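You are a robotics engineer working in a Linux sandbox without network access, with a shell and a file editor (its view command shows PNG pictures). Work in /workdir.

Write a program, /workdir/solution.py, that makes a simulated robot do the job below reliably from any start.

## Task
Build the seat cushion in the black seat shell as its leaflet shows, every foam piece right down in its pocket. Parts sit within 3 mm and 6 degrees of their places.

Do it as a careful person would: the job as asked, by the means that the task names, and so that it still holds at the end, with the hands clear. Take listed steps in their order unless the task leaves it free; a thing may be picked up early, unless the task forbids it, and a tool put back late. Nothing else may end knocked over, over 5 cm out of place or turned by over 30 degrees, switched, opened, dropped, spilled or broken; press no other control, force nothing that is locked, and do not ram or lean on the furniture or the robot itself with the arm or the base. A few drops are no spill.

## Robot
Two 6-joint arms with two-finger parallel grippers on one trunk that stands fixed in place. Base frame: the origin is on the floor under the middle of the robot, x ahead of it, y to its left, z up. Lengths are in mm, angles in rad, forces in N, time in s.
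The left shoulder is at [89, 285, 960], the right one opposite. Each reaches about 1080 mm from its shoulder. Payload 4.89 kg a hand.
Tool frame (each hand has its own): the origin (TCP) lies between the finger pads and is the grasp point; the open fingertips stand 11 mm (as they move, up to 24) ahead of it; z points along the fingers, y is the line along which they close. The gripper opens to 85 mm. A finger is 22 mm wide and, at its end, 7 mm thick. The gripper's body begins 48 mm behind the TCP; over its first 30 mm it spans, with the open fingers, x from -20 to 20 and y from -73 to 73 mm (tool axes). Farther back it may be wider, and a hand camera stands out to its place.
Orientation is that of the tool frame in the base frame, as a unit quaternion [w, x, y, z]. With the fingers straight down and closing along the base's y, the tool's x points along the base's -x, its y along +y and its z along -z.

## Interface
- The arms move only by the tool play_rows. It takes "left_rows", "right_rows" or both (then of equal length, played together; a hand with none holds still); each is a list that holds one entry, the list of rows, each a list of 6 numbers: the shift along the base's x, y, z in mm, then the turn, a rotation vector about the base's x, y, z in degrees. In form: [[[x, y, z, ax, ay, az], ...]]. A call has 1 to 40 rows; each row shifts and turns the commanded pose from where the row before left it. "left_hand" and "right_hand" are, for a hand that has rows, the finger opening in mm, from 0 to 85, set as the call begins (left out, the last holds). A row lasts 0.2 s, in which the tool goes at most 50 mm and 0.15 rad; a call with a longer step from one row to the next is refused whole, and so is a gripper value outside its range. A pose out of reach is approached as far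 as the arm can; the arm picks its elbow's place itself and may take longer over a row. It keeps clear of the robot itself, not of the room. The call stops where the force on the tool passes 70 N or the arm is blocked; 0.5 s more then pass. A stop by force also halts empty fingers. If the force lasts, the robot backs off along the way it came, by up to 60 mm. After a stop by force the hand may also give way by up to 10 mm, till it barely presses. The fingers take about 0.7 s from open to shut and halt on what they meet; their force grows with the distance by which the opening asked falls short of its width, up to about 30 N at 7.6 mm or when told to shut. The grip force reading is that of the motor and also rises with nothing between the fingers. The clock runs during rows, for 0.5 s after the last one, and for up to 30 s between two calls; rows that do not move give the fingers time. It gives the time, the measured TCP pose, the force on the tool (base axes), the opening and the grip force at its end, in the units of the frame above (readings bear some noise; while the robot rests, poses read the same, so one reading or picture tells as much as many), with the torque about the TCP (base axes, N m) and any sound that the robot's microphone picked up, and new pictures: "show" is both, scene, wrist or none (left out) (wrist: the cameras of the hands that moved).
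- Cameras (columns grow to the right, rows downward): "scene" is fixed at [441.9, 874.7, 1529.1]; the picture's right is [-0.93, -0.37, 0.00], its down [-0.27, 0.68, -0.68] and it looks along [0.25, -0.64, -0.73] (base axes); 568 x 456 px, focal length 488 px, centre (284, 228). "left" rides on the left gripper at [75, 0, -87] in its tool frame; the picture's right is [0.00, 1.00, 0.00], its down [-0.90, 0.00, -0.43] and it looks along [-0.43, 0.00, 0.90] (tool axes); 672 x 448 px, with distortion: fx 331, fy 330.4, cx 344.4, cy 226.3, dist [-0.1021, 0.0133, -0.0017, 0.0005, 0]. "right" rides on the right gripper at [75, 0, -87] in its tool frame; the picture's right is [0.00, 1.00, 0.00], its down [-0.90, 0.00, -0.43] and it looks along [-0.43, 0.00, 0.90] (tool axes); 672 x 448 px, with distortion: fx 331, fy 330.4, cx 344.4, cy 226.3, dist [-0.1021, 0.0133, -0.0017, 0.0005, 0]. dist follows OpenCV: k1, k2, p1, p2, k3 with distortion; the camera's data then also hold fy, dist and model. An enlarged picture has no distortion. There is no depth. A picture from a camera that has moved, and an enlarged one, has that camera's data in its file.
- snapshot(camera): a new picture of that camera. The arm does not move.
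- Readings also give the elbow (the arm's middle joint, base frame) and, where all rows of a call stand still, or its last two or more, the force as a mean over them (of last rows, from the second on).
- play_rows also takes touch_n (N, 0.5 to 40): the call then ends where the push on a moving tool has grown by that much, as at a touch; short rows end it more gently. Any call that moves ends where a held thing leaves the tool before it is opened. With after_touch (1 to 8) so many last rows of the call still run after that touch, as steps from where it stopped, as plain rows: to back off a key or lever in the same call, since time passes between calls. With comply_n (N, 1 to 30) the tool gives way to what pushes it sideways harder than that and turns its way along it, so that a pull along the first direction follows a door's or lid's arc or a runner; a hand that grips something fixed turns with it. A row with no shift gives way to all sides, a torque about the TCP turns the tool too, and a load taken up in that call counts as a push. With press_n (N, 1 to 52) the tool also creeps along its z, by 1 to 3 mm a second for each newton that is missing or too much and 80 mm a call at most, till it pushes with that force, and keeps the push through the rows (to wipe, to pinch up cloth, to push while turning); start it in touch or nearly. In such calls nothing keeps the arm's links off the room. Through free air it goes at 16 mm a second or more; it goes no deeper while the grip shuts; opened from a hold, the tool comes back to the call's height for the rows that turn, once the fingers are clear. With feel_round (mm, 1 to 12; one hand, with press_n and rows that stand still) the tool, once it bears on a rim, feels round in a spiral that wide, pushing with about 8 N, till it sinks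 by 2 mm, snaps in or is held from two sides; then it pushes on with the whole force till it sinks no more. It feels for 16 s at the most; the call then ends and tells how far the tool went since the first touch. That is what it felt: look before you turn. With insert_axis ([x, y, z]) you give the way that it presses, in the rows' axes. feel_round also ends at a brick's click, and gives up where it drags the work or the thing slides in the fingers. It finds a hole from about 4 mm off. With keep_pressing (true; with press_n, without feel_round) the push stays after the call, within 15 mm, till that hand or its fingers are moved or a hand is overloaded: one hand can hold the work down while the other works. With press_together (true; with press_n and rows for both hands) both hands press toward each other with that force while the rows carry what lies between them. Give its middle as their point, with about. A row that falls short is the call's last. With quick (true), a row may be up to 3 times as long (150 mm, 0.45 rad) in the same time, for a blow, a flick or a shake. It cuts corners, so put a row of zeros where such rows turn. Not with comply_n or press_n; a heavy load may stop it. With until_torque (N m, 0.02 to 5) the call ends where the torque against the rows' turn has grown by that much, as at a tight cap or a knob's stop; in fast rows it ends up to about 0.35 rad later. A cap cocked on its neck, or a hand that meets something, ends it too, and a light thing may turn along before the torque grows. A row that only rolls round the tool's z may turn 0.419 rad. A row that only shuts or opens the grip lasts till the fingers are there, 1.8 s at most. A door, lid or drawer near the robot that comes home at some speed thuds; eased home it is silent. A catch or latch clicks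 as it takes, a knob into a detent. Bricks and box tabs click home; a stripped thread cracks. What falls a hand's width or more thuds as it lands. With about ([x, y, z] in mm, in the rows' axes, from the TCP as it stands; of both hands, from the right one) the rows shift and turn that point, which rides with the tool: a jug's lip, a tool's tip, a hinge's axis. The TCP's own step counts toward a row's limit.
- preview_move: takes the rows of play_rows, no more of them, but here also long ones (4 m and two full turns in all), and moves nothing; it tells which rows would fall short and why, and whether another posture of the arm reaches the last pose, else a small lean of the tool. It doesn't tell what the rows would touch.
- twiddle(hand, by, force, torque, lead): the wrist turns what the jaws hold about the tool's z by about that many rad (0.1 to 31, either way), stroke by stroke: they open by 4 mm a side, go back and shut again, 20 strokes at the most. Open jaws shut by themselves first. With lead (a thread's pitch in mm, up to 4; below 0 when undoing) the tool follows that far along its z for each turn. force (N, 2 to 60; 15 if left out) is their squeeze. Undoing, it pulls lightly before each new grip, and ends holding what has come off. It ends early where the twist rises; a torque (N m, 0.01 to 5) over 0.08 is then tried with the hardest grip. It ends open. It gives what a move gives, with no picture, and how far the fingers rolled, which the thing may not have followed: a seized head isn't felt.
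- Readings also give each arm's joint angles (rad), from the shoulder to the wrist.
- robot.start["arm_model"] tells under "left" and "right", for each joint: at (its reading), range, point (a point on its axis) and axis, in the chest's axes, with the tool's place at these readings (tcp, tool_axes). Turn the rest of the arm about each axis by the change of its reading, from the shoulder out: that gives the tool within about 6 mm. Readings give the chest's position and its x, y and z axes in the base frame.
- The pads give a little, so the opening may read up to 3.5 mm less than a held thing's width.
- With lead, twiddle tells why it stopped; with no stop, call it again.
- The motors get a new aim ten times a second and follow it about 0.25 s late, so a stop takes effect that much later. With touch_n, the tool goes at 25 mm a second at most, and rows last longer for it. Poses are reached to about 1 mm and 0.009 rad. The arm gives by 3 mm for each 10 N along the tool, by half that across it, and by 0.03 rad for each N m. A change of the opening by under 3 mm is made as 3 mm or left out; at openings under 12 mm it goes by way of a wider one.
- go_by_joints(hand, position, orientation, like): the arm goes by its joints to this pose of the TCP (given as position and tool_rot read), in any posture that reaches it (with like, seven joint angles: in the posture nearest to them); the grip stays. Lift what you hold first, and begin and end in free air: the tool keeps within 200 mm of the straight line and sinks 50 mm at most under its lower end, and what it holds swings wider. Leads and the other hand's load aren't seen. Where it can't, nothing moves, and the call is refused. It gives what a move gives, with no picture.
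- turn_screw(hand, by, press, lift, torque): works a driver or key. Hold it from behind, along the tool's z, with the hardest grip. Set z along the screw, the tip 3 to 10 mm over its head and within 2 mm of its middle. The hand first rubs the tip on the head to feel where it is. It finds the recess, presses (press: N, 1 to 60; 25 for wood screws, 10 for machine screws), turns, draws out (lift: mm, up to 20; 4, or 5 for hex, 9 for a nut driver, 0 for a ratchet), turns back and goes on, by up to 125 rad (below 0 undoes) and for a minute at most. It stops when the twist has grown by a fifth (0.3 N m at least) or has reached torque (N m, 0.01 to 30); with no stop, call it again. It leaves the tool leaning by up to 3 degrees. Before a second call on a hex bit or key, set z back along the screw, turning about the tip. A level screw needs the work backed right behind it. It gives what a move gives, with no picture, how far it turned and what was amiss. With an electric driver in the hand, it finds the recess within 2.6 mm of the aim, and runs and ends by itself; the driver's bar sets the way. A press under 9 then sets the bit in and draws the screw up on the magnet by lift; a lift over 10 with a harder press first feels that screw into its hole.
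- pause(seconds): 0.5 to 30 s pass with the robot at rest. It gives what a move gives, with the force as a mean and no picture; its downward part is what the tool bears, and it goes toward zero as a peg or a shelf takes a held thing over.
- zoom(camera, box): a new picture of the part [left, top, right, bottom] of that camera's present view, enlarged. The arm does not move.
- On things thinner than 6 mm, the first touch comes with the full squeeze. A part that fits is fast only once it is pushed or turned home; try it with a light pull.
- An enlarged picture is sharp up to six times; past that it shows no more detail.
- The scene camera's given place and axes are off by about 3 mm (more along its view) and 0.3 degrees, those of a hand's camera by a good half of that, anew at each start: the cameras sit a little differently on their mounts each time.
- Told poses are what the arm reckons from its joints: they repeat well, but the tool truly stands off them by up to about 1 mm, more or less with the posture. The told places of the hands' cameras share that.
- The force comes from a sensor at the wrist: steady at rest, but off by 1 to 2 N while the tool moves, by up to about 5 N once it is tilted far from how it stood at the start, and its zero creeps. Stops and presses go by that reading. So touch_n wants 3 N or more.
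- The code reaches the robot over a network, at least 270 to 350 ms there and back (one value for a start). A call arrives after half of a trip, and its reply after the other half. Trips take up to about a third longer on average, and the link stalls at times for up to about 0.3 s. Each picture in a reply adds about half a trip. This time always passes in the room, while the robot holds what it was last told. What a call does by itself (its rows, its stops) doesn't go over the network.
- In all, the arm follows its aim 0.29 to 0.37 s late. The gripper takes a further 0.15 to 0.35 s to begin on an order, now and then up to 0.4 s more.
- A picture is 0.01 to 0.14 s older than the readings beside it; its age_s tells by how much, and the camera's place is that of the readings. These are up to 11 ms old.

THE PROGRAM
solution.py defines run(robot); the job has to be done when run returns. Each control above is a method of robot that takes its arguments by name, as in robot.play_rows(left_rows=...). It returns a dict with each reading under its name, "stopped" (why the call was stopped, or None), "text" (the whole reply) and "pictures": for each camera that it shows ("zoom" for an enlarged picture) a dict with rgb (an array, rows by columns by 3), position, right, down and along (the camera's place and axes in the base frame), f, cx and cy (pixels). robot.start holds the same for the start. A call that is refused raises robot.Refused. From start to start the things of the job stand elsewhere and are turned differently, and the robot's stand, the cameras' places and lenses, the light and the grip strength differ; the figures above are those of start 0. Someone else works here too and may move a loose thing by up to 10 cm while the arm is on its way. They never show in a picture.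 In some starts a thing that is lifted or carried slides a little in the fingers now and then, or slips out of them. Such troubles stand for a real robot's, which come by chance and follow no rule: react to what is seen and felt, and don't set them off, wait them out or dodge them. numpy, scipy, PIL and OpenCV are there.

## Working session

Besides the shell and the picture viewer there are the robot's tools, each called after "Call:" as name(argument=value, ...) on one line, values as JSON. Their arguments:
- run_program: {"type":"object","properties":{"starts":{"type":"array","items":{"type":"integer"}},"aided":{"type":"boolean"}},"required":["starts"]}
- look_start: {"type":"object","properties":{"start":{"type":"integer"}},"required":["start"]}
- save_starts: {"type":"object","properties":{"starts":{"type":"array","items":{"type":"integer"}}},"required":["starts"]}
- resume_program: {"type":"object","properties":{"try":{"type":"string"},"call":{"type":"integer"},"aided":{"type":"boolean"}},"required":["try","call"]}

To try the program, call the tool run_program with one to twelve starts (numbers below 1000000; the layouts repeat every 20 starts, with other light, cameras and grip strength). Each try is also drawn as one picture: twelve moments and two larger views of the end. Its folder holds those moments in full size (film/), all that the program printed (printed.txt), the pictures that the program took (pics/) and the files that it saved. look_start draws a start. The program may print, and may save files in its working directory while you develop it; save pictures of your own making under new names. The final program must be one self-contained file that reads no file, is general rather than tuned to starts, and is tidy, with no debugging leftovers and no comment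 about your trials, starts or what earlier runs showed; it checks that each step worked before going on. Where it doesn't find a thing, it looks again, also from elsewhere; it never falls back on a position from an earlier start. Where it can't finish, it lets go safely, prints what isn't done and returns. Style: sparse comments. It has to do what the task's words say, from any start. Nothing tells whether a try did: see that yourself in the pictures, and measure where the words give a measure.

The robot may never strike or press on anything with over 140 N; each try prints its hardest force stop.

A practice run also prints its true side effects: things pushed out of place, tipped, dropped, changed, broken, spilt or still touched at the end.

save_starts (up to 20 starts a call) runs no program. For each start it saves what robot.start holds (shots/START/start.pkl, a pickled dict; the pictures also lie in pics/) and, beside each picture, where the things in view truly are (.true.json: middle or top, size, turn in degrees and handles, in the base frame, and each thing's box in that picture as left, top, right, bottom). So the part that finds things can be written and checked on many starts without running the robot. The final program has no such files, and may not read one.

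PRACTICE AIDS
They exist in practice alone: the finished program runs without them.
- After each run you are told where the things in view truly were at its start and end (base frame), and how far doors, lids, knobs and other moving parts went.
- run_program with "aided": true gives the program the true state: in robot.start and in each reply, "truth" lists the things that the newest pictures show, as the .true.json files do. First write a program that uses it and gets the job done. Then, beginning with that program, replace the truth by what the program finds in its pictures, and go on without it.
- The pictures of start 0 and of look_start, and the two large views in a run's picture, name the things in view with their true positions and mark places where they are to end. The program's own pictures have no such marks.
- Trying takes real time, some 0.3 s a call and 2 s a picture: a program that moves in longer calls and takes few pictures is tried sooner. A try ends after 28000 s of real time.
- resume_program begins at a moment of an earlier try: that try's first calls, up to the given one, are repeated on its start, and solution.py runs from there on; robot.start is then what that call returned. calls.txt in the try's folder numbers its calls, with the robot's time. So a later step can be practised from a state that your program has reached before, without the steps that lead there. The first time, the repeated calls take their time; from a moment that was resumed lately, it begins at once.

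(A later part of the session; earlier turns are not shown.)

View /workdir/view/last515.png

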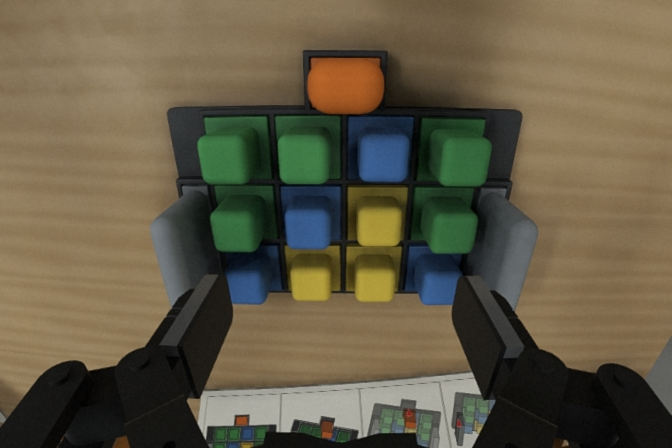

